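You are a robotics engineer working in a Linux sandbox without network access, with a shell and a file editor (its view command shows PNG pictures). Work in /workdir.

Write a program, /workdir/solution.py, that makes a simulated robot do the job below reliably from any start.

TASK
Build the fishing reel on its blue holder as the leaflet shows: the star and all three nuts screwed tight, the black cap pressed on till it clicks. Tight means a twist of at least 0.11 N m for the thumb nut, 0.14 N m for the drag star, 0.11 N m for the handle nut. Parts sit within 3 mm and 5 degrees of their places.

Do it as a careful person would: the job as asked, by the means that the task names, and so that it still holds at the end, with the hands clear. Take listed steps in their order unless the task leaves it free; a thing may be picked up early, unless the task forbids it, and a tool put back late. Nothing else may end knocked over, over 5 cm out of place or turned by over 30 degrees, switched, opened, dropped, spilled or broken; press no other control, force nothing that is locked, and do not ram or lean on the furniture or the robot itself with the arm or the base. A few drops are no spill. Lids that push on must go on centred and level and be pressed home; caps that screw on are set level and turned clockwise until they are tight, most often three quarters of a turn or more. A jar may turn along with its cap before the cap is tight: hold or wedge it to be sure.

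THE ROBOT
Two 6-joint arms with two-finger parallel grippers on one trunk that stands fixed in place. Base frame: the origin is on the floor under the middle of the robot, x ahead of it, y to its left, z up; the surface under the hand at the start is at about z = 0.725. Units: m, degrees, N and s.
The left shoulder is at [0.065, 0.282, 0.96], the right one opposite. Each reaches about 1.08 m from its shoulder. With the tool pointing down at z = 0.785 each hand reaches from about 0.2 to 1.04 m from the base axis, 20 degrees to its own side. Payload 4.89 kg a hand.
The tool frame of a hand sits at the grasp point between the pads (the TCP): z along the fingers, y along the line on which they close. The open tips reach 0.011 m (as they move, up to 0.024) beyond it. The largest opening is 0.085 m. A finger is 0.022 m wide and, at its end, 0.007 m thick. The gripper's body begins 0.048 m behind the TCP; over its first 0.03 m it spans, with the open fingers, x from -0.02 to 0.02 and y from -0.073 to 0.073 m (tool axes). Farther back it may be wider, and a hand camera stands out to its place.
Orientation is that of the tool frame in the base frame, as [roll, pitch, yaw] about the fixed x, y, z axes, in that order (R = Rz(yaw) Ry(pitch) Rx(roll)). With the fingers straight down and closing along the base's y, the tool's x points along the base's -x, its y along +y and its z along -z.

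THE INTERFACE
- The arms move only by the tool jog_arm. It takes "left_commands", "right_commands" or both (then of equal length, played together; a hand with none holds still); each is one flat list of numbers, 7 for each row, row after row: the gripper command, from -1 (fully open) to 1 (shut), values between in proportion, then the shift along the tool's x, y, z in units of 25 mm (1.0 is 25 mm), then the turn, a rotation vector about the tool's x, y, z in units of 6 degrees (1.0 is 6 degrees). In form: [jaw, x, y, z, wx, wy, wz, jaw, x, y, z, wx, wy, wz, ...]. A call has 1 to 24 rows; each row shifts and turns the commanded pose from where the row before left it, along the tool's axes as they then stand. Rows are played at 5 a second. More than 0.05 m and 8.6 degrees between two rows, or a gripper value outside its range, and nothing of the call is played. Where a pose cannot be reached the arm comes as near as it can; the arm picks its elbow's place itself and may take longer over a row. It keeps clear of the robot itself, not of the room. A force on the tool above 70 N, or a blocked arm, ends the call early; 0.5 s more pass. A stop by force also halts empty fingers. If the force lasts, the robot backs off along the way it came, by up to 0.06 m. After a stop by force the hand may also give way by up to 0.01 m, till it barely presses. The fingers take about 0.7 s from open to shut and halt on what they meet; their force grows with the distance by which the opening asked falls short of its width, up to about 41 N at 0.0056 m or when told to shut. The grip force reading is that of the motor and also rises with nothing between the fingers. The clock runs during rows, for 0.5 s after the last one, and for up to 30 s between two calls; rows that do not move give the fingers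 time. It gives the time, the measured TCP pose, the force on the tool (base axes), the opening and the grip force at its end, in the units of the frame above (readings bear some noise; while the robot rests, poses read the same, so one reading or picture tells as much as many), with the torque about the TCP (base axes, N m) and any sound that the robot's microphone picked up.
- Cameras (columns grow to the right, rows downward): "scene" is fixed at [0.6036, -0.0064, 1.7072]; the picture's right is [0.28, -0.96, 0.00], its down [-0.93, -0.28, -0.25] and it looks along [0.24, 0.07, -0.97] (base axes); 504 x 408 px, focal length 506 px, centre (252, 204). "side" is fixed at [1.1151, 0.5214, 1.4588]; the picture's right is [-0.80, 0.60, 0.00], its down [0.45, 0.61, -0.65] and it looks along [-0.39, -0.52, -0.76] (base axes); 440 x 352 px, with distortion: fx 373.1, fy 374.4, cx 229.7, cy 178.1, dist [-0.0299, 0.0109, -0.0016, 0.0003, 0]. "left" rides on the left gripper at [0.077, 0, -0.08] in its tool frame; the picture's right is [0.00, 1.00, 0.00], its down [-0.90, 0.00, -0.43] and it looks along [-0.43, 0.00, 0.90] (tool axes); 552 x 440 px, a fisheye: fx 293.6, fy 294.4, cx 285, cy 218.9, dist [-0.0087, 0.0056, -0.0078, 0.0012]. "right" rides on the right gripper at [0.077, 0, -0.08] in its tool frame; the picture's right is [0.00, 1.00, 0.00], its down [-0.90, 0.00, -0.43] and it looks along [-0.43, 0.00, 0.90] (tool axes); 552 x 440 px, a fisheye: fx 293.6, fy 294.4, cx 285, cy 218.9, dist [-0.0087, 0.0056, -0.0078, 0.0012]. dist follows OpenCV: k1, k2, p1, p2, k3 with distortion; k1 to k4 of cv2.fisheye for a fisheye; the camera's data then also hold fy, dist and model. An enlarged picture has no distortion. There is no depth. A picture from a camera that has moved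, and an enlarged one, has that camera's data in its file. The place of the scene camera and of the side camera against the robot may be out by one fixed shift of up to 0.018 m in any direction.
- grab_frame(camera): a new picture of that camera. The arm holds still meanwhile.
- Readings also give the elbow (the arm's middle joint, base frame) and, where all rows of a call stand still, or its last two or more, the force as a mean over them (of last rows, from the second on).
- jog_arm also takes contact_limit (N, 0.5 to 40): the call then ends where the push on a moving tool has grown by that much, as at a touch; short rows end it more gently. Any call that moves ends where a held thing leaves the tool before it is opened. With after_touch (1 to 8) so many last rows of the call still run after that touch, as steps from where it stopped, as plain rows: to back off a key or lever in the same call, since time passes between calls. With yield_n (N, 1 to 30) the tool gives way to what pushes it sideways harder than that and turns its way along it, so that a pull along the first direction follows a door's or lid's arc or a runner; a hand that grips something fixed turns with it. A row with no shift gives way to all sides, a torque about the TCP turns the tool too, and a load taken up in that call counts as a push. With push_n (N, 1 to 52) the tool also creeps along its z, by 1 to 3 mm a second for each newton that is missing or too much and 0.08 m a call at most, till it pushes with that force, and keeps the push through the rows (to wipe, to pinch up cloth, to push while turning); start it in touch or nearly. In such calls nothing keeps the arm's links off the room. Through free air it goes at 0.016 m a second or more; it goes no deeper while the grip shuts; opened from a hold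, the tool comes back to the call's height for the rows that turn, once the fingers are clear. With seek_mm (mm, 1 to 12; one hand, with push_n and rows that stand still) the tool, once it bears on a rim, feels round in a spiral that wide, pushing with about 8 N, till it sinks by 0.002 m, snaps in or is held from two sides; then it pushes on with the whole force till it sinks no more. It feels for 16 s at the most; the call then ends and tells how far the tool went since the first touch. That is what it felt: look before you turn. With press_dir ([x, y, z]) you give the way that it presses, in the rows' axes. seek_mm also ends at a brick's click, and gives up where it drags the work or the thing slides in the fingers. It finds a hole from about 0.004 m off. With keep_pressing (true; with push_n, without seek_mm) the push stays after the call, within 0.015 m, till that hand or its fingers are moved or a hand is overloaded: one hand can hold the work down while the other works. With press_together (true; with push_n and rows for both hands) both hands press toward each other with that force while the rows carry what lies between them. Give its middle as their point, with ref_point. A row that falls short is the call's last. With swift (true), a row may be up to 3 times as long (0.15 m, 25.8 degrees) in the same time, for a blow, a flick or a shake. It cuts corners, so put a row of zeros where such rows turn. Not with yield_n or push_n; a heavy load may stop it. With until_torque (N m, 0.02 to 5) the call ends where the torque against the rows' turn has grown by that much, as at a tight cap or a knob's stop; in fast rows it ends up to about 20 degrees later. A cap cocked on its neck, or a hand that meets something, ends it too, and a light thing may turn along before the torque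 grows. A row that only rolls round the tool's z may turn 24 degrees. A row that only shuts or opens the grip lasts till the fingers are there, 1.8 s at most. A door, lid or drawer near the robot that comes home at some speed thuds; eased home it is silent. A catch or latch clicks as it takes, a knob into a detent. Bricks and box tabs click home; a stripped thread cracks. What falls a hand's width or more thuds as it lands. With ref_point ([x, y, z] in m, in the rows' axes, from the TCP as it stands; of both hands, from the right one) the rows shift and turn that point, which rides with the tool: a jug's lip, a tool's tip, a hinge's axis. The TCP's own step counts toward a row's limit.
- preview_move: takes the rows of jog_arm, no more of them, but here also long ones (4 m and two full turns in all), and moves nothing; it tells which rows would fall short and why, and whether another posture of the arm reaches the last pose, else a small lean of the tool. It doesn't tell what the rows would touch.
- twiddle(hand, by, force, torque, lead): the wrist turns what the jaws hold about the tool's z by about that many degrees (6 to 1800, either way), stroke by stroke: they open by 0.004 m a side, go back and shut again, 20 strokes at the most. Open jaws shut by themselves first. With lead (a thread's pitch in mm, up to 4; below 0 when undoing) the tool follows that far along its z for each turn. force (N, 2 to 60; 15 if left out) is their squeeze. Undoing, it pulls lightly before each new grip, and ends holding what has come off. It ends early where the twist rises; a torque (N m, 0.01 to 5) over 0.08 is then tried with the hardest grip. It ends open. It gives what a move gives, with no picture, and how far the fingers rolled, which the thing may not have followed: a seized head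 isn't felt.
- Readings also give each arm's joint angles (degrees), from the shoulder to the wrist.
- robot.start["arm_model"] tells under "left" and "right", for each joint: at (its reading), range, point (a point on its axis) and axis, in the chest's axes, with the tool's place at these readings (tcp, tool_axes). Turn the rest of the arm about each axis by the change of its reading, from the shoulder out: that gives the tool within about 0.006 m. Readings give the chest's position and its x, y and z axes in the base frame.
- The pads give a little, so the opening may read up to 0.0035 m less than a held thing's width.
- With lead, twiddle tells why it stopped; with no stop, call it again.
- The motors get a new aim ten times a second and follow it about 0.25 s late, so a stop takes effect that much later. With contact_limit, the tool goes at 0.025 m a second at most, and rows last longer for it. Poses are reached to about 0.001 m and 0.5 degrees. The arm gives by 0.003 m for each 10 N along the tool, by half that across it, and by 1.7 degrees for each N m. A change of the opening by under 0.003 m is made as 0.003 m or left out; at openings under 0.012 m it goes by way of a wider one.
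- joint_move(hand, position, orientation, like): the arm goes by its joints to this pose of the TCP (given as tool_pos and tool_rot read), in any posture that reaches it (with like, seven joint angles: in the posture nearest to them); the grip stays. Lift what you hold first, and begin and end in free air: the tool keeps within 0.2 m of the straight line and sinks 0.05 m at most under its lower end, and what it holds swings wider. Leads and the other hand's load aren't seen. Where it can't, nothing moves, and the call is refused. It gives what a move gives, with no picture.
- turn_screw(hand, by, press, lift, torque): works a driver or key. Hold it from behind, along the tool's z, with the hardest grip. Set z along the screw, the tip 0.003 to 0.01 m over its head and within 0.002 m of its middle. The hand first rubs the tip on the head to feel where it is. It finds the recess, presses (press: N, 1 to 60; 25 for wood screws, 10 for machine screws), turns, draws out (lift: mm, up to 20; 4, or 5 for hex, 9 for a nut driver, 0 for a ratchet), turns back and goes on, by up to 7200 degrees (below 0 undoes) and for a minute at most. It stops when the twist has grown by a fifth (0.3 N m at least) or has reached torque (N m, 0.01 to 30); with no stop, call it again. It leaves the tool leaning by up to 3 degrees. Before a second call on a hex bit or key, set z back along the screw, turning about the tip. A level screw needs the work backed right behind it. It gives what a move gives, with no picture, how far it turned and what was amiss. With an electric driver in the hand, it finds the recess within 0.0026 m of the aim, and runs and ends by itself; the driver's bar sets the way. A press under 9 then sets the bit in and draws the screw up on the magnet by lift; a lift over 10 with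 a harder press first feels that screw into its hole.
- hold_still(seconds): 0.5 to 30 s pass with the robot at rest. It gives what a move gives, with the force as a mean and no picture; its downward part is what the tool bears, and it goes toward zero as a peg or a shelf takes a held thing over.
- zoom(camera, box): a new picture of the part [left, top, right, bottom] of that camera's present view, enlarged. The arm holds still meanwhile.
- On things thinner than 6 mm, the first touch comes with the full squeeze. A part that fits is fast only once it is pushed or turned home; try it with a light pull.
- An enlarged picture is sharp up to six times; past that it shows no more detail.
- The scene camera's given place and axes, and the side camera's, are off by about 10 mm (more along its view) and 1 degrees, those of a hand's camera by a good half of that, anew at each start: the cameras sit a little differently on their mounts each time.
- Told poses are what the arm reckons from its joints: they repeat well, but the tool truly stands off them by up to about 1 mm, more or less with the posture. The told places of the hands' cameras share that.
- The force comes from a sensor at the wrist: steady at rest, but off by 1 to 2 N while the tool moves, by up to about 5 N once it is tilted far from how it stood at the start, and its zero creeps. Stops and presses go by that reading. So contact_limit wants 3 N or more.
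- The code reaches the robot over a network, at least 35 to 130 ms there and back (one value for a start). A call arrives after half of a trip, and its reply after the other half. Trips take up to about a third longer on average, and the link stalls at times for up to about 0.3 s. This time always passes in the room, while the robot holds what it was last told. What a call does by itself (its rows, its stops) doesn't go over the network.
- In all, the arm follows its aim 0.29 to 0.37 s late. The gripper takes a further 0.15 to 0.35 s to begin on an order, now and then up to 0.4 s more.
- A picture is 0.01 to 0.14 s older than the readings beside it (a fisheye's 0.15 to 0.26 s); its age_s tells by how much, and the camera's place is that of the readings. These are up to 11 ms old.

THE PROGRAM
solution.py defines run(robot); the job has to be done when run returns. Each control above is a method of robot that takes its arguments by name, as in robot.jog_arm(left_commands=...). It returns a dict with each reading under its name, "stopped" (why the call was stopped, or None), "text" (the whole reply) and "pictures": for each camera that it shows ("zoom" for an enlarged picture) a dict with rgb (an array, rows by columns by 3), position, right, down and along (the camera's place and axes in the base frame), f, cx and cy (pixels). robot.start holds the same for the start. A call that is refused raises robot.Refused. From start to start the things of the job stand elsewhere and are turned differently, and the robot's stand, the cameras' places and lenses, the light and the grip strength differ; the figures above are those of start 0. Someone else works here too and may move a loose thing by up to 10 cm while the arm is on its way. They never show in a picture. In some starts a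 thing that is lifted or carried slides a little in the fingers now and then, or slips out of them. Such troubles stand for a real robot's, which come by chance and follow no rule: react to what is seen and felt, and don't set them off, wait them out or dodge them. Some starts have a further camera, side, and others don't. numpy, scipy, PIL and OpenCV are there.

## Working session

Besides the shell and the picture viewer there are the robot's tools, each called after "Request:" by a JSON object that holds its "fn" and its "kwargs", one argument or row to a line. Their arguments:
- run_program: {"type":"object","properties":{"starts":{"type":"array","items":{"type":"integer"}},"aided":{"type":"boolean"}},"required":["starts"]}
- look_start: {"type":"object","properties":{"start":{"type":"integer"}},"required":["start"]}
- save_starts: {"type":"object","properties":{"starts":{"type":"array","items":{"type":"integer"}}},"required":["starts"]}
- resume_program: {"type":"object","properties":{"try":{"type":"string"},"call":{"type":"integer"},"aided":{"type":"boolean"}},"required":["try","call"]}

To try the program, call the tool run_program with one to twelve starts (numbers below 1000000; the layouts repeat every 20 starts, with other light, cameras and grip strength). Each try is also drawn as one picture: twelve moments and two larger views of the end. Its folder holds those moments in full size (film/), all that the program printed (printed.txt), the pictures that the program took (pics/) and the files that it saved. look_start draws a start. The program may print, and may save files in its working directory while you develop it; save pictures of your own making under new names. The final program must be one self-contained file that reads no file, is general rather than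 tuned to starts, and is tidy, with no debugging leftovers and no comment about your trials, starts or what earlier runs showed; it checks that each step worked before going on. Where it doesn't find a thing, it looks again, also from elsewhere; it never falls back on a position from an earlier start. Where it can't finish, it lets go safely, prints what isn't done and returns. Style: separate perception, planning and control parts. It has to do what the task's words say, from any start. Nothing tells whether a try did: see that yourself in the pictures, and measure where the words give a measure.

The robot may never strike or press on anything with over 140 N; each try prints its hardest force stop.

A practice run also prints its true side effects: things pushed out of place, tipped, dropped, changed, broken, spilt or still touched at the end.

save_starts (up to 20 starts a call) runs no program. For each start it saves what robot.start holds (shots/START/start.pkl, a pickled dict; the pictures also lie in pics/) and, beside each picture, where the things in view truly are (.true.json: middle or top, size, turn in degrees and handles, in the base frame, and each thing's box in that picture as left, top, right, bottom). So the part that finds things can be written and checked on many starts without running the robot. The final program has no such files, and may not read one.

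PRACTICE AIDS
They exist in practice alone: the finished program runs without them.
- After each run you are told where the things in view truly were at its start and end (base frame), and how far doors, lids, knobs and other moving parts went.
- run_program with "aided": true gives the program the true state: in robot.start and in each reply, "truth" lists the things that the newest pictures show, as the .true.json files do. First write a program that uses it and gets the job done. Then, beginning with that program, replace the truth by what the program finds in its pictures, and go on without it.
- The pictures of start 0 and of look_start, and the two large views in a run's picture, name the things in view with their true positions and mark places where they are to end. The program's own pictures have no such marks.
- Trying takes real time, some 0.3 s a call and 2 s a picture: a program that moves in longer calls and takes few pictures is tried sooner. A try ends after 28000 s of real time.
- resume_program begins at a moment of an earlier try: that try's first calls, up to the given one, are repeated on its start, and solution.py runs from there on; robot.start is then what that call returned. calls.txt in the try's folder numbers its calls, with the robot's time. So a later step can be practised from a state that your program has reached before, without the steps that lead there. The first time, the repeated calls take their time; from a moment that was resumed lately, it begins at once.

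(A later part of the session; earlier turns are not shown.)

View /workdir/tmp/ov0.png

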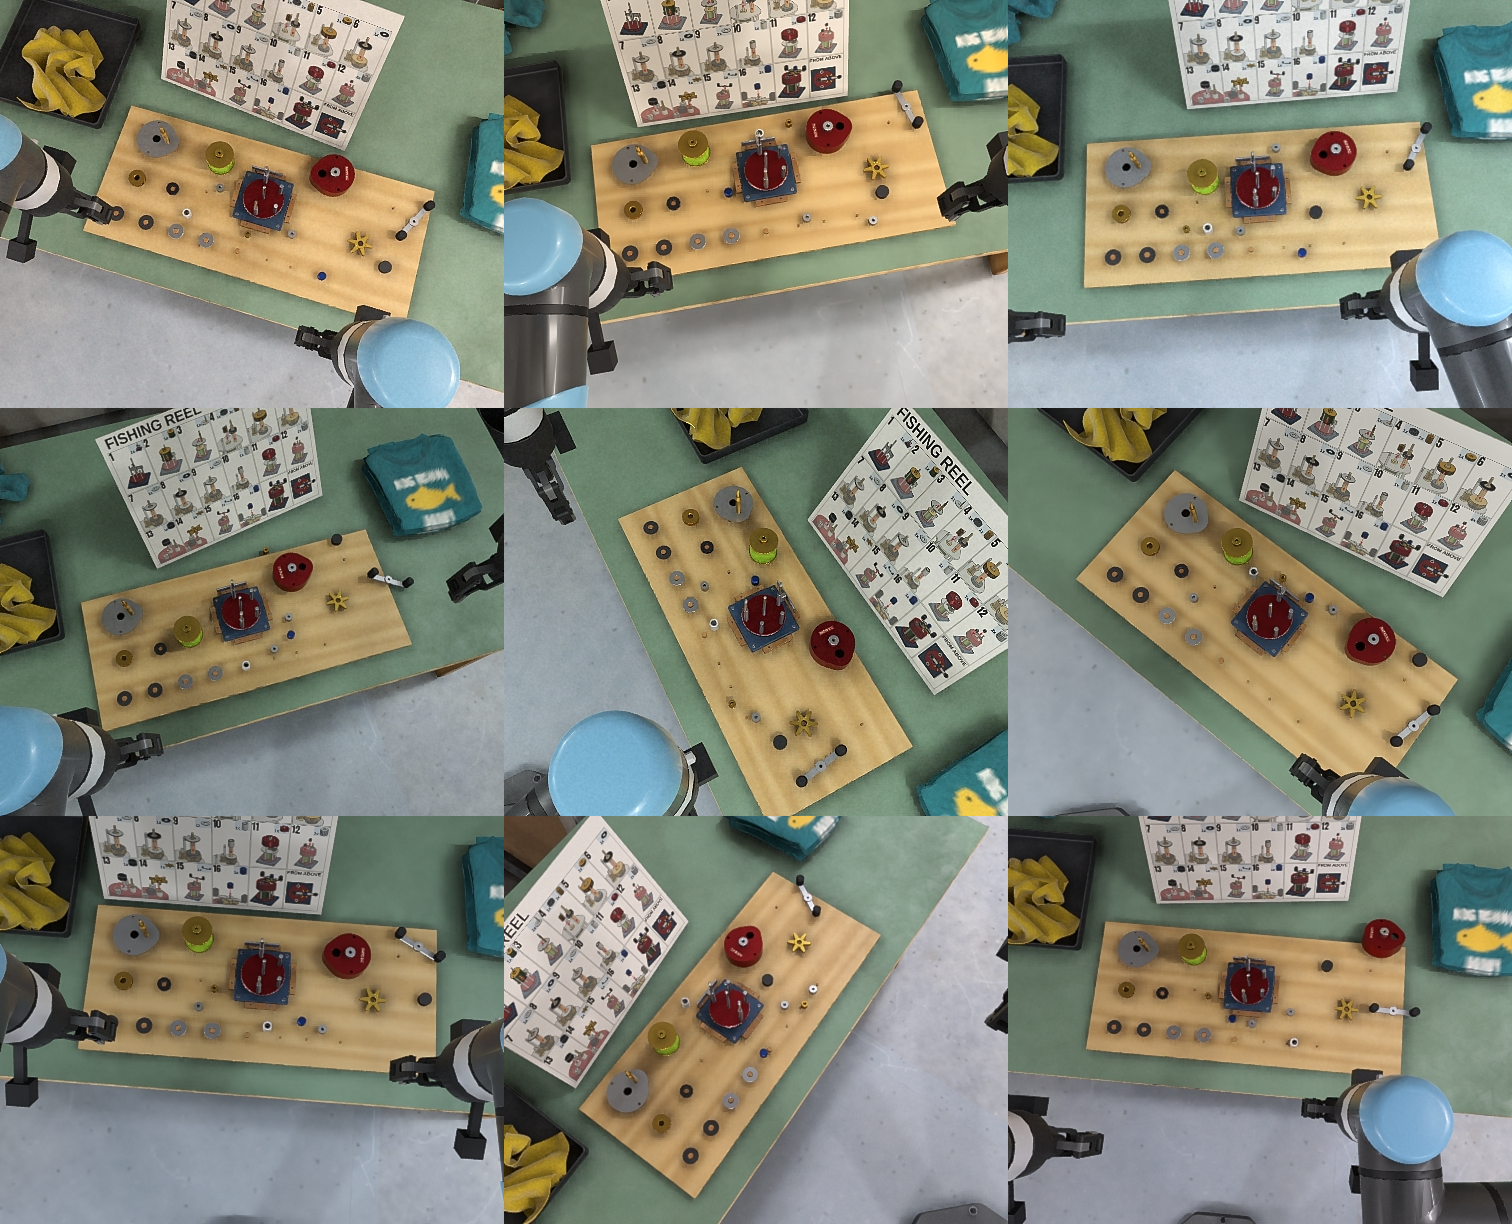

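View /workdir/tmp/ov1.png

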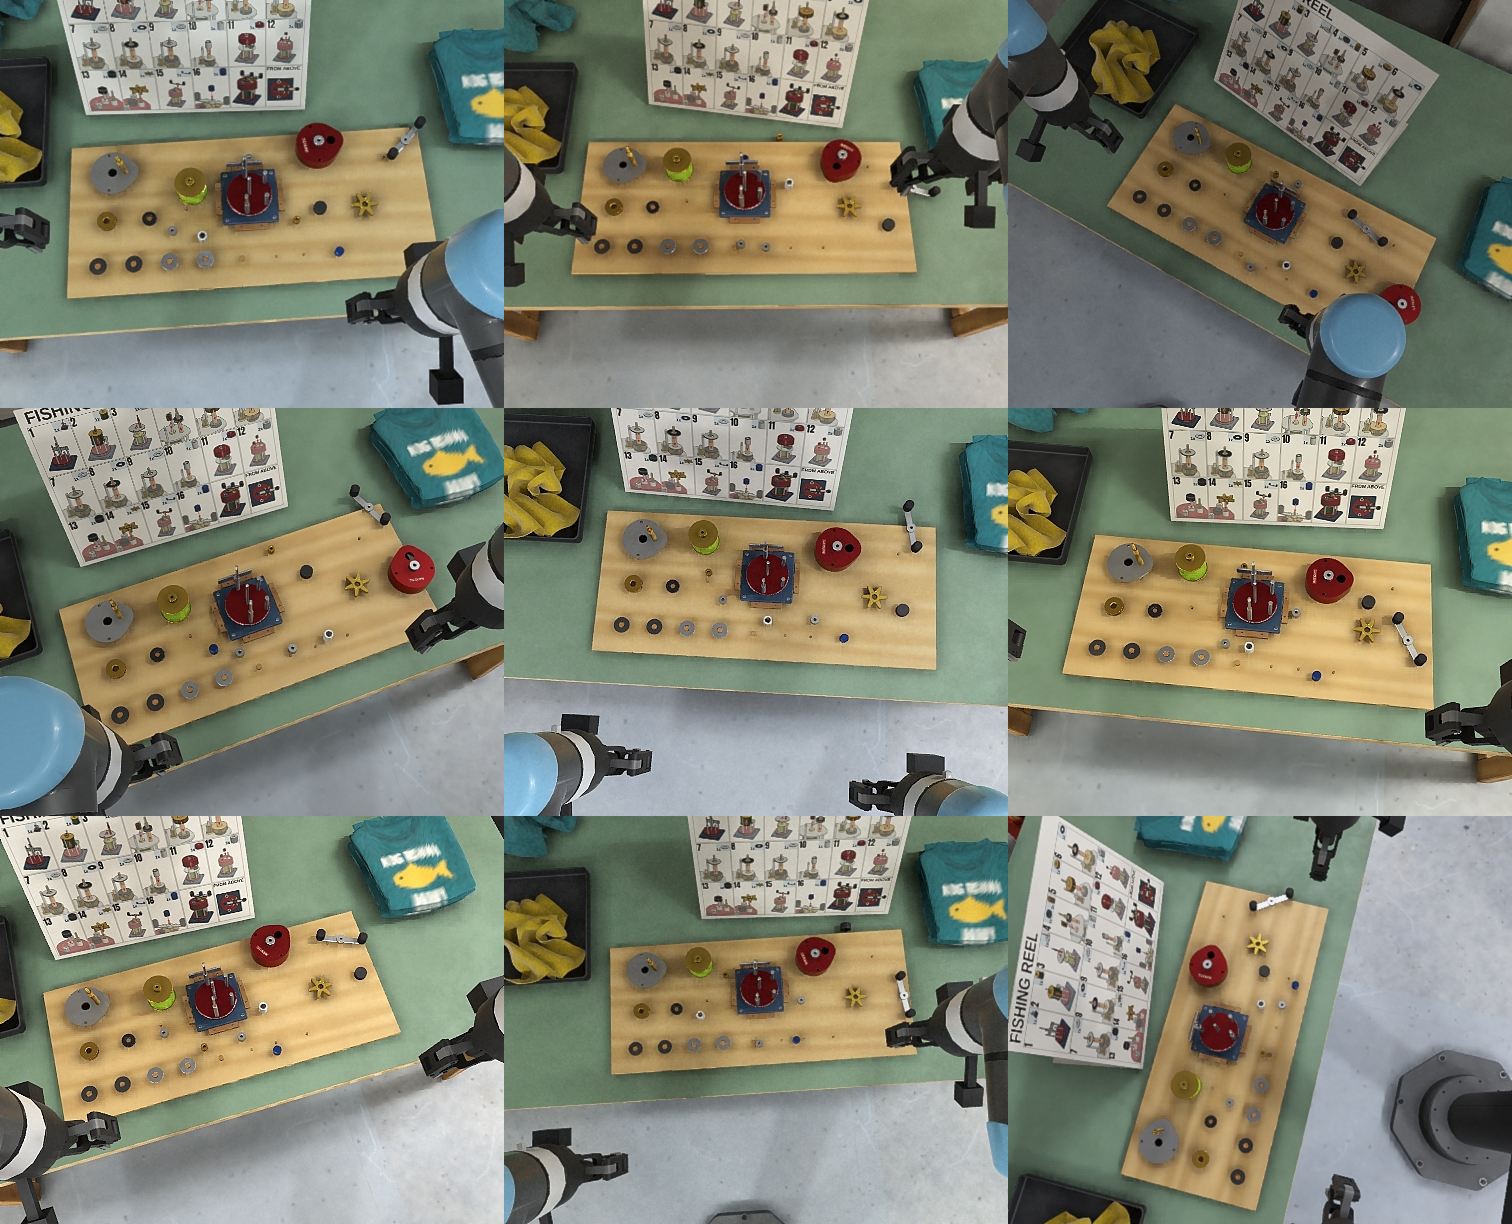

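```bash
cd /workdir; python3 -c "
import json,glob,collections
T=collections.defaultdict(list)
for s in range(20):
    seen={}
    for c in ['scene','left','right','side']:
        for t in json.load(open(f'shots/{s}/pics/000_{c}.true.json'))['things']:
            seen[(t['name'],tuple(t['centre']))]=t
    for (n,c),t in seen.items():
        T[n].append((s,c,t['yaw'],t['foot_top_z'],t['size'],t['tilt'],{k:v for k,v in t.items() if k not in ('name','centre','size','yaw','tilt','foot_top_z','box')}))
for n,v in T.items():
    print(n, v[0][4], v[0][6])
    print('   ', '; '.join(f'{x[0]}:{x[1][0]:.3f},{x[1][1]:.3f},{x[3][0]:.3f},{x[2]:.0f}' for x in v))
"
```

```text
braid spool [0.056, 0.056, 0.056] {}
    0:0.894,0.156,0.737,-5; 1:0.855,0.125,0.737,-90; 2:0.816,0.099,0.737,20; 3:0.775,0.015,0.737,100; 4:0.855,0.225,0.737,-90; 5:0.855,0.125,0.737,-90; 6:0.855,0.125,0.737,-90; 7:0.955,0.025,0.737,-90; 8:0.905,0.075,0.737,-90; 9:0.836,0.134,0.737,-14; 10:0.810,0.102,0.737,-5; 11:0.844,0.082,0.737,-90; 12:0.855,0.125,0.737,-90; 13:0.835,0.073,0.737,-124; 14:0.955,0.175,0.737,-90; 15:0.905,0.025,0.737,-90; 16:0.931,0.050,0.737,-4; 17:0.905,0.025,0.737,-90; 18:0.825,0.122,0.737,93; 19:0.855,0.175,0.737,-90
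drive plate [0.087, 0.08, 0.079] {}
    0:0.900,0.291,0.747,-90; 1:0.850,0.241,0.747,-90; 2:0.850,0.241,0.747,-90; 3:0.850,0.141,0.747,-90; 4:0.850,0.341,0.747,-90; 5:0.850,0.241,0.747,-90; 6:0.850,0.241,0.747,-90; 7:0.950,0.141,0.747,-90; 8:0.900,0.191,0.747,-90; 9:0.850,0.241,0.747,-90; 10:0.850,0.241,0.747,-90; 11:0.850,0.192,0.747,-90; 12:0.850,0.242,0.747,-90; 13:0.850,0.191,0.747,-90; 14:0.950,0.291,0.747,-90; 15:0.900,0.142,0.747,-90; 16:0.950,0.192,0.747,-90; 17:0.900,0.142,0.747,-90; 18:0.850,0.241,0.747,-90; 19:0.850,0.291,0.747,-90
pinion [0.013, 0.013, 0.015] {}
    0:0.765,0.060,0.737,80; 1:0.881,-0.061,0.737,129; 2:0.723,0.136,0.737,10; 3:0.921,-0.193,0.725,-178; 4:0.666,-0.018,0.737,97; 5:0.863,0.027,0.737,-55; 6:0.759,0.087,0.737,-176; 7:0.774,-0.196,0.737,-88; 8:0.813,0.034,0.737,-105; 9:0.713,0.033,0.737,138; 10:0.740,-0.081,0.737,-64; 11:0.923,-0.123,0.725,10; 12:0.867,0.039,0.737,-161; 13:0.884,-0.133,0.737,-21; 14:0.891,0.163,0.737,44; 15:0.913,-0.072,0.737,120; 16:0.806,-0.005,0.737,7; 17:0.878,-0.029,0.737,80; 18:0.692,0.021,0.737,8; 19:0.876,0.077,0.737,170
ratchet wheel [0.026, 0.026, 0.007] {}
    0:0.810,0.230,0.742,-90; 1:0.760,0.180,0.742,-90; 2:0.760,0.180,0.742,-90; 3:0.760,0.080,0.742,-90; 4:0.760,0.280,0.742,-90; 5:0.760,0.180,0.742,-90; 6:0.760,0.180,0.742,-90; 7:0.860,0.080,0.742,-90; 8:0.810,0.130,0.742,-90; 9:0.760,0.180,0.742,-90; 10:0.760,0.180,0.742,-90; 11:0.760,0.130,0.742,-90; 12:0.760,0.180,0.742,-90; 13:0.760,0.130,0.742,-90; 14:0.860,0.230,0.742,-90; 15:0.810,0.080,0.742,-90; 16:0.860,0.130,0.742,-90; 17:0.810,0.080,0.742,-90; 18:0.760,0.180,0.742,-90; 19:0.760,0.230,0.742,-90
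main gear [0.034, 0.034, 0.01] {}
    0:0.810,0.305,0.742,-90; 1:0.760,0.255,0.742,-90; 2:0.760,0.255,0.742,-90; 3:0.760,0.155,0.742,-90; 4:0.760,0.355,0.742,-90; 5:0.760,0.255,0.742,-90; 6:0.760,0.255,0.742,-90; 7:0.860,0.155,0.742,-90; 8:0.810,0.205,0.742,-90; 9:0.760,0.255,0.742,-90; 10:0.760,0.255,0.742,-90; 11:0.760,0.205,0.742,-90; 12:0.760,0.255,0.742,-90; 13:0.760,0.205,0.742,-90; 14:0.860,0.305,0.742,-90; 15:0.810,0.155,0.742,-90; 16:0.860,0.205,0.742,-90; 17:0.810,0.155,0.742,-90; 18:0.760,0.255,0.742,-90; 19:0.760,0.305,0.742,-90
carbon washer [0.03, 0.03, 0.002] {}
    0:0.730,0.320,0.745,-90; 0:0.730,0.258,0.745,-90; 1:0.680,0.270,0.745,-90; 1:0.680,0.208,0.745,-90; 2:0.680,0.270,0.745,-90; 2:0.680,0.208,0.745,-90; 3:0.680,0.170,0.745,-90; 3:0.680,0.108,0.745,-90; 4:0.680,0.370,0.745,-90; 4:0.680,0.308,0.745,-90; 5:0.680,0.270,0.745,-90; 5:0.680,0.208,0.745,-90; 6:0.680,0.270,0.745,-90; 6:0.680,0.208,0.745,-90; 7:0.780,0.170,0.745,-90; 7:0.780,0.108,0.745,-90; 8:0.730,0.220,0.745,-90; 8:0.730,0.158,0.745,-90; 9:0.680,0.270,0.745,-90; 9:0.680,0.208,0.745,-90; 10:0.680,0.270,0.745,-90; 10:0.680,0.208,0.745,-90; 11:0.680,0.220,0.745,-90; 11:0.680,0.158,0.745,-90; 12:0.680,0.270,0.745,-90; 12:0.680,0.208,0.745,-90; 13:0.680,0.220,0.745,-90; 13:0.680,0.158,0.745,-90; 14:0.780,0.320,0.745,-90; 14:0.780,0.258,0.745,-90; 15:0.730,0.170,0.745,-90; 15:0.730,0.108,0.745,-90; 16:0.780,0.220,0.745,-90; 16:0.780,0.158,0.745,-90; 17:0.730,0.170,0.745,-90; 17:0.730,0.108,0.745,-90; 18:0.680,0.270,0.745,-90; 18:0.680,0.208,0.745,-90; 19:0.680,0.320,0.745,-90; 19:0.680,0.258,0.745,-90
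steel washer [0.03, 0.03, 0.002] {}
    0:0.730,0.196,0.745,-90; 0:0.730,0.134,0.745,-90; 1:0.680,0.146,0.745,-90; 1:0.680,0.084,0.745,-90; 2:0.680,0.146,0.745,-90; 2:0.680,0.084,0.745,-90; 3:0.680,0.046,0.745,-90; 3:0.680,-0.016,0.745,-90; 4:0.680,0.246,0.745,-90; 4:0.680,0.184,0.745,-90; 5:0.680,0.146,0.745,-90; 5:0.680,0.084,0.745,-90; 6:0.680,0.146,0.745,-90; 6:0.680,0.084,0.745,-90; 7:0.780,0.046,0.745,-90; 7:0.780,-0.016,0.745,-90; 8:0.730,0.096,0.745,-90; 8:0.730,0.034,0.745,-90; 9:0.680,0.146,0.745,-90; 9:0.680,0.084,0.745,-90; 10:0.680,0.146,0.745,-90; 10:0.680,0.084,0.745,-90; 11:0.680,0.096,0.745,-90; 11:0.680,0.034,0.745,-90; 12:0.680,0.146,0.745,-90; 12:0.680,0.084,0.745,-90; 13:0.680,0.096,0.745,-90; 13:0.680,0.034,0.745,-90; 14:0.780,0.196,0.745,-90; 14:0.780,0.134,0.745,-90; 15:0.730,0.046,0.745,-90; 15:0.730,-0.016,0.745,-90; 16:0.780,0.096,0.745,-90; 16:0.780,0.034,0.745,-90; 17:0.730,0.046,0.745,-90; 17:0.730,-0.016,0.745,-90; 18:0.680,0.146,0.745,-90; 18:0.680,0.084,0.745,-90; 19:0.680,0.196,0.745,-90; 19:0.680,0.134,0.745,-90
spacer sleeve [0.016, 0.016, 0.02] {}
    0:0.770,0.186,0.737,-81; 1:0.866,-0.001,0.737,53; 2:0.721,0.096,0.737,-154; 3:0.678,-0.080,0.737,-90; 4:0.702,0.128,0.737,-38; 5:0.838,0.074,0.737,-110; 6:0.695,-0.015,0.737,31; 7:0.972,-0.061,0.737,-5; 8:0.731,-0.152,0.737,19; 9:0.776,0.128,0.737,96; 10:0.720,0.087,0.737,-69; 11:0.808,-0.138,0.737,95; 12:0.701,-0.075,0.737,69; 13:0.687,-0.165,0.737,-124; 14:0.803,0.045,0.737,137; 15:0.756,-0.098,0.737,148; 16:0.850,-0.134,0.737,-34; 17:0.792,0.029,0.737,33; 18:0.721,-0.078,0.737,-170; 19:0.752,-0.037,0.737,166
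side cover [0.087, 0.08, 0.041] {}
    0:0.926,-0.067,0.737,107; 1:0.848,-0.131,0.737,-90; 2:0.848,-0.146,0.737,104; 3:0.848,-0.231,0.737,-90; 4:0.874,-0.008,0.737,-91; 5:0.862,-0.164,0.737,154; 6:0.838,-0.152,0.737,88; 7:0.948,-0.231,0.737,-90; 8:0.970,-0.322,0.724,-95; 9:0.848,-0.131,0.737,-90; 10:0.878,-0.134,0.737,-82; 11:0.856,-0.242,0.737,151; 12:0.738,-0.306,0.737,124; 13:0.751,-0.359,0.737,-11; 14:0.948,-0.081,0.737,-90; 15:0.898,-0.231,0.737,-90; 16:0.973,-0.188,0.737,-58; 17:0.905,-0.226,0.737,-73; 18:0.848,-0.131,0.737,-90; 19:0.869,-0.076,0.737,150
crank handle [0.102, 0.018, 0.028] {}
    0:0.884,-0.246,0.737,152; 1:0.875,-0.292,0.737,14; 2:0.852,-0.307,0.737,149; 3:0.777,-0.429,0.722,65; 4:0.751,-0.180,0.737,9; 5:0.794,-0.308,0.737,-14; 6:0.871,-0.288,0.737,61; 7:0.906,-0.408,0.737,149; 8:0.816,-0.352,0.737,89; 9:0.771,-0.265,0.737,-11; 10:0.881,-0.297,0.737,135; 11:0.801,-0.389,0.723,-100; 12:0.853,-0.186,0.737,-105; 13:0.905,-0.347,0.737,-160; 14:1.003,-0.225,0.737,-169; 15:0.799,-0.379,0.737,28; 16:0.950,-0.329,0.737,-112; 17:0.807,-0.410,0.737,-173; 18:0.756,-0.309,0.737,-146; 19:0.775,-0.253,0.737,33
thumb nut [0.016, 0.016, 0.013] {}
    0:0.790,-0.023,0.737,28; 0:0.839,0.140,0.737,156; 1:0.662,-0.175,0.737,59; 1:0.689,-0.058,0.737,-84; 2:0.871,-0.040,0.737,-137; 2:0.713,0.037,0.737,1; 3:0.754,-0.194,0.737,69; 3:0.696,-0.145,0.737,69; 4:0.692,-0.058,0.737,173; 4:0.720,0.207,0.737,-169; 5:0.735,0.130,0.737,42; 5:0.872,-0.080,0.737,-101; 6:0.723,0.113,0.737,-168; 6:0.698,-0.115,0.737,-65; 7:0.778,-0.233,0.737,55; 7:0.806,-0.172,0.737,-52; 8:0.794,-0.140,0.737,-162; 8:0.762,-0.063,0.737,2; 9:0.669,-0.015,0.737,83; 9:0.885,-0.059,0.737,-178; 10:0.863,-0.004,0.737,-81; 10:0.735,0.140,0.737,12; 11:0.678,-0.090,0.737,-90; 11:0.684,-0.043,0.737,-23; 12:0.663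,-0.012,0.737,-147; 12:0.871,-0.013,0.737,-116; 13:0.713,-0.007,0.737,93; 13:0.687,-0.097,0.737,-107; 14:0.839,0.132,0.737,179; 14:0.810,-0.044,0.737,-63; 15:0.831,-0.176,0.737,62; 15:0.760,-0.055,0.737,-122; 16:0.806,-0.078,0.737,154; 16:0.855,0.062,0.737,38; 17:0.724,-0.092,0.737,95; 17:0.811,-0.188,0.737,85; 18:0.733,0.134,0.737,-137; 18:0.678,-0.088,0.737,-90; 19:0.796,0.183,0.737,1; 19:0.694,-0.025,0.737,-178
spool cap [0.024, 0.024, 0.014] {}
    0:0.780,-0.212,0.737,10; 1:0.713,-0.205,0.737,-83; 2:0.739,-0.104,0.737,48; 3:0.899,-0.351,0.737,-120; 4:0.709,-0.114,0.737,-99; 5:0.894,-0.252,0.737,77; 6:0.769,-0.301,0.737,-88; 7:0.866,-0.198,0.737,-56; 8:0.900,-0.209,0.737,157; 9:0.895,-0.308,0.737,154; 10:0.760,-0.125,0.737,-90; 11:0.722,-0.329,0.737,-156; 12:0.796,-0.145,0.737,-172; 13:0.818,-0.178,0.737,146; 14:0.838,-0.209,0.737,126; 15:0.866,-0.307,0.737,34; 16:0.866,-0.341,0.737,37; 17:0.973,-0.301,0.725,-94; 18:0.732,-0.151,0.737,-126; 19:0.889,-0.262,0.737,-55
drag star [0.05, 0.043, 0.01] {}
    0:0.810,-0.155,0.741,-90; 1:0.760,-0.205,0.741,-90; 2:0.760,-0.205,0.741,-90; 3:0.760,-0.305,0.741,-90; 4:0.760,-0.105,0.741,-90; 5:0.760,-0.205,0.741,-90; 6:0.760,-0.205,0.741,-90; 7:0.860,-0.305,0.741,-90; 8:0.810,-0.255,0.741,-90; 9:0.760,-0.205,0.741,-90; 10:0.760,-0.205,0.741,-90; 11:0.760,-0.255,0.741,-90; 12:0.760,-0.205,0.741,-90; 13:0.760,-0.255,0.741,-90; 14:0.860,-0.155,0.741,-90; 15:0.810,-0.305,0.741,-90; 16:0.860,-0.255,0.741,-90; 17:0.810,-0.305,0.741,-90; 18:0.760,-0.205,0.741,-90; 19:0.760,-0.155,0.741,-90
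```

```bash
cd /workdir; cat > solution.py <<'EOF'
import numpy as np, cv2
def run(robot):
    print(robot.start.get('truth'))
    for cam, box in [('scene',[160,0,410,155]),('side',[0,160,200,352]),('scene',[220,155,310,245])]:
        r = robot.zoom(camera=cam, box=box)
        p = r['pictures']['zoom']
        print({k:(v if k!='rgb' else v.shape) for k,v in p.items()})
        print(r['text'])
    r = robot.joint_move(hand='left', position=[0.80,0.08,1.05], orientation=[0,0,0] if False else [180,-0,180])
    print(r['text'])
    r = robot.grab_frame(camera='left')
    print(r['text'])
EOF
```

```text
(no output)
```

Request:
{"fn": "run_program", "kwargs": {
  "starts": [0],
  "aided": true
}}

```text
start 0: the program ran to its end; ended at 2 s after 5 calls; force stops 0; side effects: none; picture: runs/002_start0/film.png
truly, at the start (base frame, m): braid spool middle [0.894, 0.156, 0.765], turned -5.0 degrees; drive plate middle [0.9, 0.291, 0.786], turned -90.0 degrees; pinion middle [0.765, 0.06, 0.744], turned 80.0 degrees; ratchet wheel middle [0.81, 0.23, 0.745], turned -90.0 degrees; main gear middle [0.81, 0.305, 0.747], turned -90.0 degrees; carbon washer middle [0.73, 0.32, 0.746], turned -90.0 degrees; steel washer middle [0.73, 0.196, 0.746], turned -90.0 degrees; carbon washer middle [0.73, 0.258, 0.746], turned -90.0 degrees; steel washer middle [0.73, 0.134, 0.746], turned -90.0 degrees; spacer sleeve middle [0.77, 0.186, 0.747], turned -81.0 degrees; side cover middle [0.926, -0.067, 0.757], turned 107.0 degrees; crank handle middle [0.884, -0.246, 0.751], turned 152.0 degrees; thumb nut middle [0.79, -0.023, 0.743], turned 28.0 degrees; thumb nut middle [0.839, 0.14, 0.743], turned 156.0 degrees; spool cap middle [0.78, -0.212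, 0.744], turned 10.0 degrees; drag star middle [0.81, -0.155, 0.746], turned -90.0 degrees
truly, at the end (base frame, m): braid spool middle [0.894, 0.156, 0.765], turned -5.0 degrees; drive plate middle [0.9, 0.291, 0.786], turned -90.0 degrees; pinion middle [0.765, 0.06, 0.744], turned 80.0 degrees; ratchet wheel middle [0.81, 0.23, 0.745], turned -90.0 degrees; main gear middle [0.81, 0.305, 0.747], turned -90.0 degrees; carbon washer middle [0.73, 0.32, 0.746], turned -90.0 degrees; steel washer middle [0.73, 0.196, 0.746], turned -90.0 degrees; carbon washer middle [0.73, 0.258, 0.746], turned -90.0 degrees; steel washer middle [0.73, 0.134, 0.746], turned -90.0 degrees; spacer sleeve middle [0.77, 0.186, 0.747], turned -81.0 degrees; side cover middle [0.926, -0.067, 0.757], turned 107.0 degrees; crank handle middle [0.884, -0.246, 0.751], turned 152.0 degrees; thumb nut middle [0.79, -0.023, 0.743], turned 28.0 degrees; thumb nut middle [0.839, 0.14, 0.743], turned 156.0 degrees; spool cap middle [0.78, -0.212, 0.744], turned 10.0 degrees; drag star middle [0.81, -0.155, 0.746], turned -90.0 degrees
7, 0.757]}, {'name': 'side cover', 'centre': [0.926, -0.067, 0.757], 'size': [0.087, 0.08, 0.041], 'yaw': 107.0, 'tilt': 0, 'foot_top_z': [0.737, 0.778]}, {'name': 'crank handle', 'centre': [0.884, -0.246, 0.751], 'size': [0.102, 0.018, 0.028], 'yaw': 152.0, 'tilt': 0, 'foot_top_z': [0.737, 0.765]}, {'name': 'thumb nut', 'centre': [0.79, -0.023, 0.743], 'size': [0.016, 0.016, 0.013], 'yaw': 28.0, 'tilt': 0, 'foot_top_z': [0.737, 0.75]}, {'name': 'thumb nut', 'centre': [0.839, 0.14, 0.743], 'size': [0.016, 0.016, 0.013], 'yaw': 156.0, 'tilt': 0, 'foot_top_z': [0.737, 0.75]}, {'name': 'spool cap', 'centre': [0.78, -0.212, 0.744], 'size': [0.024, 0.024, 0.014], 'yaw':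 10.0, 'tilt': 0, 'foot_top_z': [0.737, 0.75]}, {'name': 'drag star', 'centre': [0.81, -0.155, 0.746], 'size': [0.05, 0.043, 0.01], 'yaw': -90.0, 'tilt': 0, 'foot_top_z': [0.741, 0.75]}]
{'position': array([ 0.6036, -0.0064,  1.7072]), 'right': array([ 0.2838, -0.9589,  0.    ]), 'down': array([-0.9296, -0.2751, -0.2454]), 'along': array([ 0.2353,  0.0696, -0.9694]), 'f': 1020.3, 'cx': 185.5, 'cy': 411.3, 'age_s': 0.048, 'rgb': (408, 504, 3)}
2.02 times; it has an f, cx and cy of its own
{'position': array([1.1151, 0.5214, 1.4588]), 'right': array([-0.7995,  0.6006,  0.    ]), 'down': array([ 0.4547,  0.6053, -0.6533]), 'along': array([-0.3924, -0.5224, -0.7571]), 'f': 672.6, 'cx': 421.5, 'cy': 32.4, 'age_s': 0.027, 'rgb': (351, 440, 3)}
1.80 times; it has an f, cx and cy of its own
{'position': array([ 0.6036, -0.0064,  1.7072]), 'right': array([ 0.2838, -0.9589,  0.    ]), 'down': array([-0.9296, -0.2751, -0.2454]), 'along': array([ 0.2353,  0.0696, -0.9694]), 'f': 2294.3, 'cx': 193.1, 'cy': 222.1, 'age_s': 0.025, 'rgb': (408, 504, 3)}
4.53 times; it has an f, cx and cy of its own
time: 2.3
left_tool_pos: [0.7999, 0.0795, 1.05]
left_tool_rot: [179.9, 0.0, -180.0]
left_wrist_force: [-0.5, 0.6, -0.7]
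left_wrist_torque: [-0.09, -0.07, 0.0]
left_width: 0.0851
left_finger_force: 0.0
left_joint angles: [15.2, 47.7, 0.0, 35.6, 83.2, 90.1, 15.2]
left_elbow: [0.3609, 0.3309, 1.246]
right_tool_pos: [0.6048, -0.1319, 1.0115]
right_tool_rot: [180.0, 0.0, 180.0]
right_wrist_force: [0.1, 0.1, 0.1]
right_wrist_torque: [-0.02, 0.02, 0.0]
right_width: 0.0851
right_finger_force: 0.1
right_joint angles: [15.3, 17.2, 0.0, 89.4, 106.7, 90.0, 15.3]
right_elbow: [0.179, -0.3799, 1.366]
chest position: [0.0002, -0.0002, 0.9601]
chest axes: [[1.0, -0.0002, -0.0001], [0.0002, 1.0, 0.0001], [0.0001, -0.0001, 1.0]]
taken
```

```bash
cd /workdir; ls -R runs/002_start0; cat runs/002_start0/calls.txt
```

```text
runs/002_start0:
calls.txt
film
film.png
pics
printed.txt
solution.py

runs/002_start0/film:
00_0s.png
01_0s.png
02_0s.png
03_0s.png
04_0s.png
05_0s.png
06_2s.png
07_2s.png
08_2s.png
09_2s.png
10_2s.png
11_2s.png

runs/002_start0/pics:
000_left.json
000_left.png
000_right.json
000_right.png
000_scene.json
000_scene.png
000_side.json
000_side.png
001_zoom.json
001_zoom.png
002_zoom.json
002_zoom.png
003_zoom.json
003_zoom.png
005_left.json
005_left.png
1 0.1 s zoom
2 0.2 s zoom
3 0.3 s zoom
4 2.3 s joint_move
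5 2.4 s grab_frame
```

View /workdir/runs/002_start0/film.png

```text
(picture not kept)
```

```bash
cd /workdir; cat > solution.py <<'EOF'
import numpy as np, cv2, os, time
def run(robot):
    print(os.getcwd(), os.path.exists('/workdir/shots'), os.cpu_count())
    r = robot.joint_move(hand='left', position=[0.80,0.08,1.08], orientation=[180,15,180])
    r = robot.grab_frame(camera='left')
    r = robot.joint_move(hand='right', position=[0.60,-0.3,1.08], orientation=[180,0,180])
    r = robot.joint_move(hand='left', position=[0.80,0.08,1.12], orientation=[180,45,180])
    r = robot.grab_frame(camera='left')
    print(r['text'])
EOF
```

```text
(no output)
```

Request:
{"fn": "run_program", "kwargs": {
  "starts": [0]
}}

```text
start 0: the program ran to its end; ended at 6 s after 5 calls; force stops 0; side effects: none; picture: runs/003_start0/film.png
truly, at the start (base frame, m): braid spool middle [0.894, 0.156, 0.765], turned -5.0 degrees; drive plate middle [0.9, 0.291, 0.786], turned -90.0 degrees; pinion middle [0.765, 0.06, 0.744], turned 80.0 degrees; ratchet wheel middle [0.81, 0.23, 0.745], turned -90.0 degrees; main gear middle [0.81, 0.305, 0.747], turned -90.0 degrees; carbon washer middle [0.73, 0.32, 0.746], turned -90.0 degrees; steel washer middle [0.73, 0.196, 0.746], turned -90.0 degrees; carbon washer middle [0.73, 0.258, 0.746], turned -90.0 degrees; steel washer middle [0.73, 0.134, 0.746], turned -90.0 degrees; spacer sleeve middle [0.77, 0.186, 0.747], turned -81.0 degrees; side cover middle [0.926, -0.067, 0.757], turned 107.0 degrees; crank handle middle [0.884, -0.246, 0.751], turned 152.0 degrees; thumb nut middle [0.79, -0.023, 0.743], turned 28.0 degrees; thumb nut middle [0.839, 0.14, 0.743], turned 156.0 degrees; spool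 cap middle [0.78, -0.212, 0.744], turned 10.0 degrees; drag star middle [0.81, -0.155, 0.746], turned -90.0 degrees
truly, at the end (base frame, m): braid spool middle [0.894, 0.156, 0.765], turned -5.0 degrees; drive plate middle [0.9, 0.291, 0.786], turned -90.0 degrees; pinion middle [0.765, 0.06, 0.744], turned 80.0 degrees; ratchet wheel middle [0.81, 0.23, 0.745], turned -90.0 degrees; main gear middle [0.81, 0.305, 0.747], turned -90.0 degrees; carbon washer middle [0.73, 0.32, 0.746], turned -90.0 degrees; steel washer middle [0.73, 0.196, 0.746], turned -90.0 degrees; carbon washer middle [0.73, 0.258, 0.746], turned -90.0 degrees; steel washer middle [0.73, 0.134, 0.746], turned -90.0 degrees; spacer sleeve middle [0.77, 0.186, 0.747], turned -81.0 degrees; side cover middle [0.926, -0.067, 0.757], turned 107.0 degrees; crank handle middle [0.884, -0.246, 0.751], turned 152.0 degrees; thumb nut middle [0.79, -0.023, 0.743], turned 28.0 degrees; thumb nut middle [0.839, 0.14, 0.743], turned 156.0 degrees; spool cap middle [0.78, -0.212, 0.744], turned 10.0 degrees; drag star middle [0.81, -0.155, 0.746], turned -90.0 degrees
/workdir/runs/003_start0 True 2
taken
```

View /workdir/runs/003_start0/pics/002_left.png

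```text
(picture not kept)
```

View /workdir/runs/003_start0/pics/005_left.png

```text
The path /workdir/runs/003_start0/pics/005_left.png does not exist. Please provide a valid path.
```

```bash
cd /workdir; ls runs/003_start0/pics; cat runs/003_start0/calls.txt; cat runs/003_start0/pics/00[1-9]*.json
```

```text
000_left.json
000_left.png
000_right.json
000_right.png
000_scene.json
000_scene.png
000_side.json
000_side.png
002_left.json
002_left.png
006_left.json
006_left.png
1 1.6 s joint_move
2 1.7 s grab_frame
3 3.9 s joint_move
4 5.7 s joint_move
5 5.8 s grab_frame
{"position": [0.7058, 0.0791, 1.1382], "right": [-0.0004, 1.0, 0.0032], "down": [0.7624, -0.0018, 0.647], "along": [0.647, 0.0026, -0.7624], "f": 293.6, "cx": 285.0, "cy": 218.9, "fy": 294.4, "dist": [-0.0087, 0.0056, -0.0078, 0.0012], "model": "fisheye", "age_s": 0.194}{"position": [0.6899, 0.0808, 1.1229], "right": [-0.0002, 1.0, -0.0026], "down": [0.3346, 0.0024, 0.9423], "along": [0.9423, -0.0006, -0.3346], "f": 293.6, "cx": 285.0, "cy": 218.9, "fy": 294.4, "dist": [-0.0087, 0.0056, -0.0078, 0.0012], "model": "fisheye", "age_s": 0.191}
```

View /workdir/runs/003_start0/pics/006_left.png

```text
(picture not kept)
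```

```bash
cd /workdir; cat > solution.py <<'EOF'
import numpy as np, cv2, os, time
def run(robot):
    r = robot.joint_move(hand='left', position=[0.80,0.08,1.12], orientation=[180,45,180])
    k=0
    for (y0,y1) in [(150,225),(95,165),(42,112)]:
        for (x0,x1) in [(345,435),(265,355),(180,275)]:
            r = robot.zoom(camera='left', box=[x0,y0,x1,y1])
            cv2.imwrite(f'leaf{k}.png', r['pictures']['zoom']['rgb'][::-1,::-1,::-1]); k+=1
            print(r['text'], {k:(v if k!='rgb' else v.shape) for k,v in r['pictures']['zoom'].items()})
EOF
```

```text
(no output)
```

Request:
{"fn": "run_program", "kwargs": {
  "starts": [0]
}}

```text
start 0: the program ran to its end; ended at 3 s after 10 calls; force stops 0; side effects: none; picture: runs/004_start0/film.png
truly, at the start (base frame, m): braid spool middle [0.894, 0.156, 0.765], turned -5.0 degrees; drive plate middle [0.9, 0.291, 0.786], turned -90.0 degrees; pinion middle [0.765, 0.06, 0.744], turned 80.0 degrees; ratchet wheel middle [0.81, 0.23, 0.745], turned -90.0 degrees; main gear middle [0.81, 0.305, 0.747], turned -90.0 degrees; carbon washer middle [0.73, 0.32, 0.746], turned -90.0 degrees; steel washer middle [0.73, 0.196, 0.746], turned -90.0 degrees; carbon washer middle [0.73, 0.258, 0.746], turned -90.0 degrees; steel washer middle [0.73, 0.134, 0.746], turned -90.0 degrees; spacer sleeve middle [0.77, 0.186, 0.747], turned -81.0 degrees; side cover middle [0.926, -0.067, 0.757], turned 107.0 degrees; crank handle middle [0.884, -0.246, 0.751], turned 152.0 degrees; thumb nut middle [0.79, -0.023, 0.743], turned 28.0 degrees; thumb nut middle [0.839, 0.14, 0.743], turned 156.0 degrees; spool cap middle [0.78, -0.212, 0.744], turned 10.0 degrees; drag star middle [0.81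, -0.155, 0.746], turned -90.0 degrees
truly, at the end (base frame, m): braid spool middle [0.894, 0.156, 0.765], turned -5.0 degrees; drive plate middle [0.9, 0.291, 0.786], turned -90.0 degrees; pinion middle [0.765, 0.06, 0.744], turned 80.0 degrees; ratchet wheel middle [0.81, 0.23, 0.745], turned -90.0 degrees; main gear middle [0.81, 0.305, 0.747], turned -90.0 degrees; carbon washer middle [0.73, 0.32, 0.746], turned -90.0 degrees; steel washer middle [0.73, 0.196, 0.746], turned -90.0 degrees; carbon washer middle [0.73, 0.258, 0.746], turned -90.0 degrees; steel washer middle [0.73, 0.134, 0.746], turned -90.0 degrees; spacer sleeve middle [0.77, 0.186, 0.747], turned -81.0 degrees; side cover middle [0.926, -0.067, 0.757], turned 107.0 degrees; crank handle middle [0.884, -0.246, 0.751], turned 152.0 degrees; thumb nut middle [0.79, -0.023, 0.743], turned 28.0 degrees; thumb nut middle [0.839, 0.14, 0.743], turned 156.0 degrees; spool cap middle [0.78, -0.212, 0.744], turned 10.0 degrees; drag star middle [0.81, -0.155, 0.746], turned -90.0 degrees
0025, -0.3389]), 'f': 1504.9, 'cx': -312.2, 'cy': 456.6, 'age_s': 0.215, 'rgb': (552, 552, 3)}
5.92 times; it has an f, cx and cy of its own {'position': array([0.6905, 0.0798, 1.1231]), 'right': array([-0.0031,  1.    , -0.0017]), 'down': array([0.3382, 0.0027, 0.9411]), 'along': array([ 0.9411,  0.0023, -0.3382]), 'f': 1737.7, 'cx': 120.9, 'cy': 469.1, 'age_s': 0.212, 'rgb': (552, 552, 3)}
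5.41 times; it has an f, cx and cy of its own {'position': array([0.6905, 0.0798, 1.1231]), 'right': array([-0.003 ,  1.    , -0.0019]), 'down': array([0.3381, 0.0028, 0.9411]), 'along': array([ 0.9411,  0.0021, -0.3381]), 'f': 1588.1, 'cx': 605.7, 'cy': 456.7, 'age_s': 0.199, 'rgb': (552, 552, 3)}
4.77 times; it has an f, cx and cy of its own {'position': array([0.6905, 0.0797, 1.1231]), 'right': array([-0.0028,  1.    , -0.0021]), 'down': array([0.3379, 0.0029, 0.9412]), 'along': array([ 0.9412,  0.0019, -0.3379]), 'f': 1400.8, 'cx': -294.4, 'cy': 756.1, 'age_s': 0.186, 'rgb': (552, 552, 3)}
5.66 times; it has an f, cx and cy of its own {'position': array([0.6905, 0.0797, 1.1231]), 'right': array([-0.0027,  1.    , -0.0022]), 'down': array([0.3379, 0.0029, 0.9412]), 'along': array([ 0.9412,  0.0018, -0.3379]), 'f': 1660.7, 'cx': 120.7, 'cy': 810.0, 'age_s': 0.217, 'rgb': (552, 552, 3)}
5.14 times; it has an f, cx and cy of its own {'position': array([0.6905, 0.0798, 1.1231]), 'right': array([-0.0027,  1.    , -0.0022]), 'down': array([0.3378, 0.003 , 0.9412]), 'along': array([ 0.9412,  0.0017, -0.3378]), 'f': 1508.6, 'cx': 603.7, 'cy': 770.9, 'age_s': 0.194, 'rgb': (552, 552, 3)}
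4.28 times; it has an f, cx and cy of its own {'position': array([0.6905, 0.0798, 1.1231]), 'right': array([-0.0027,  1.    , -0.0022]), 'down': array([0.3378, 0.003 , 0.9412]), 'along': array([ 0.9412,  0.0017, -0.3378]), 'f': 1255.6, 'cx': -273.4, 'cy': 1003.7, 'age_s': 0.214, 'rgb': (552, 552, 3)}
5.25 times; it has an f, cx and cy of its own {'position': array([0.6905, 0.0798, 1.1231]), 'right': array([-0.0027,  1.    , -0.0022]), 'down': array([0.3378, 0.003 , 0.9412]), 'along': array([ 0.9412,  0.0018, -0.3379]), 'f': 1542.5, 'cx': 120.4, 'cy': 1113.1, 'age_s': 0.202, 'rgb': (552, 552, 3)}
4.74 times; it has an f, cx and cy of its own {'position': array([0.6905, 0.0798, 1.1231]), 'right': array([-0.0027,  1.    , -0.0022]), 'down': array([0.3378, 0.003 , 0.9412]), 'along': array([ 0.9412,  0.0018, -0.3379]), 'f': 1391.4, 'cx': 601.5, 'cy': 1046.0, 'age_s': 0.189, 'rgb': (552, 552, 3)}
```

```bash
cd /workdir/runs/004_start0; python3 -c "
import cv2,numpy as np
for r in range(3):
    cv2.imwrite(f'/workdir/tmp/leafrow{r}.png', np.hstack([cv2.imread(f'leaf{r*3+i}.png') for i in range(3)]))
"
```

```text
(no output)
```

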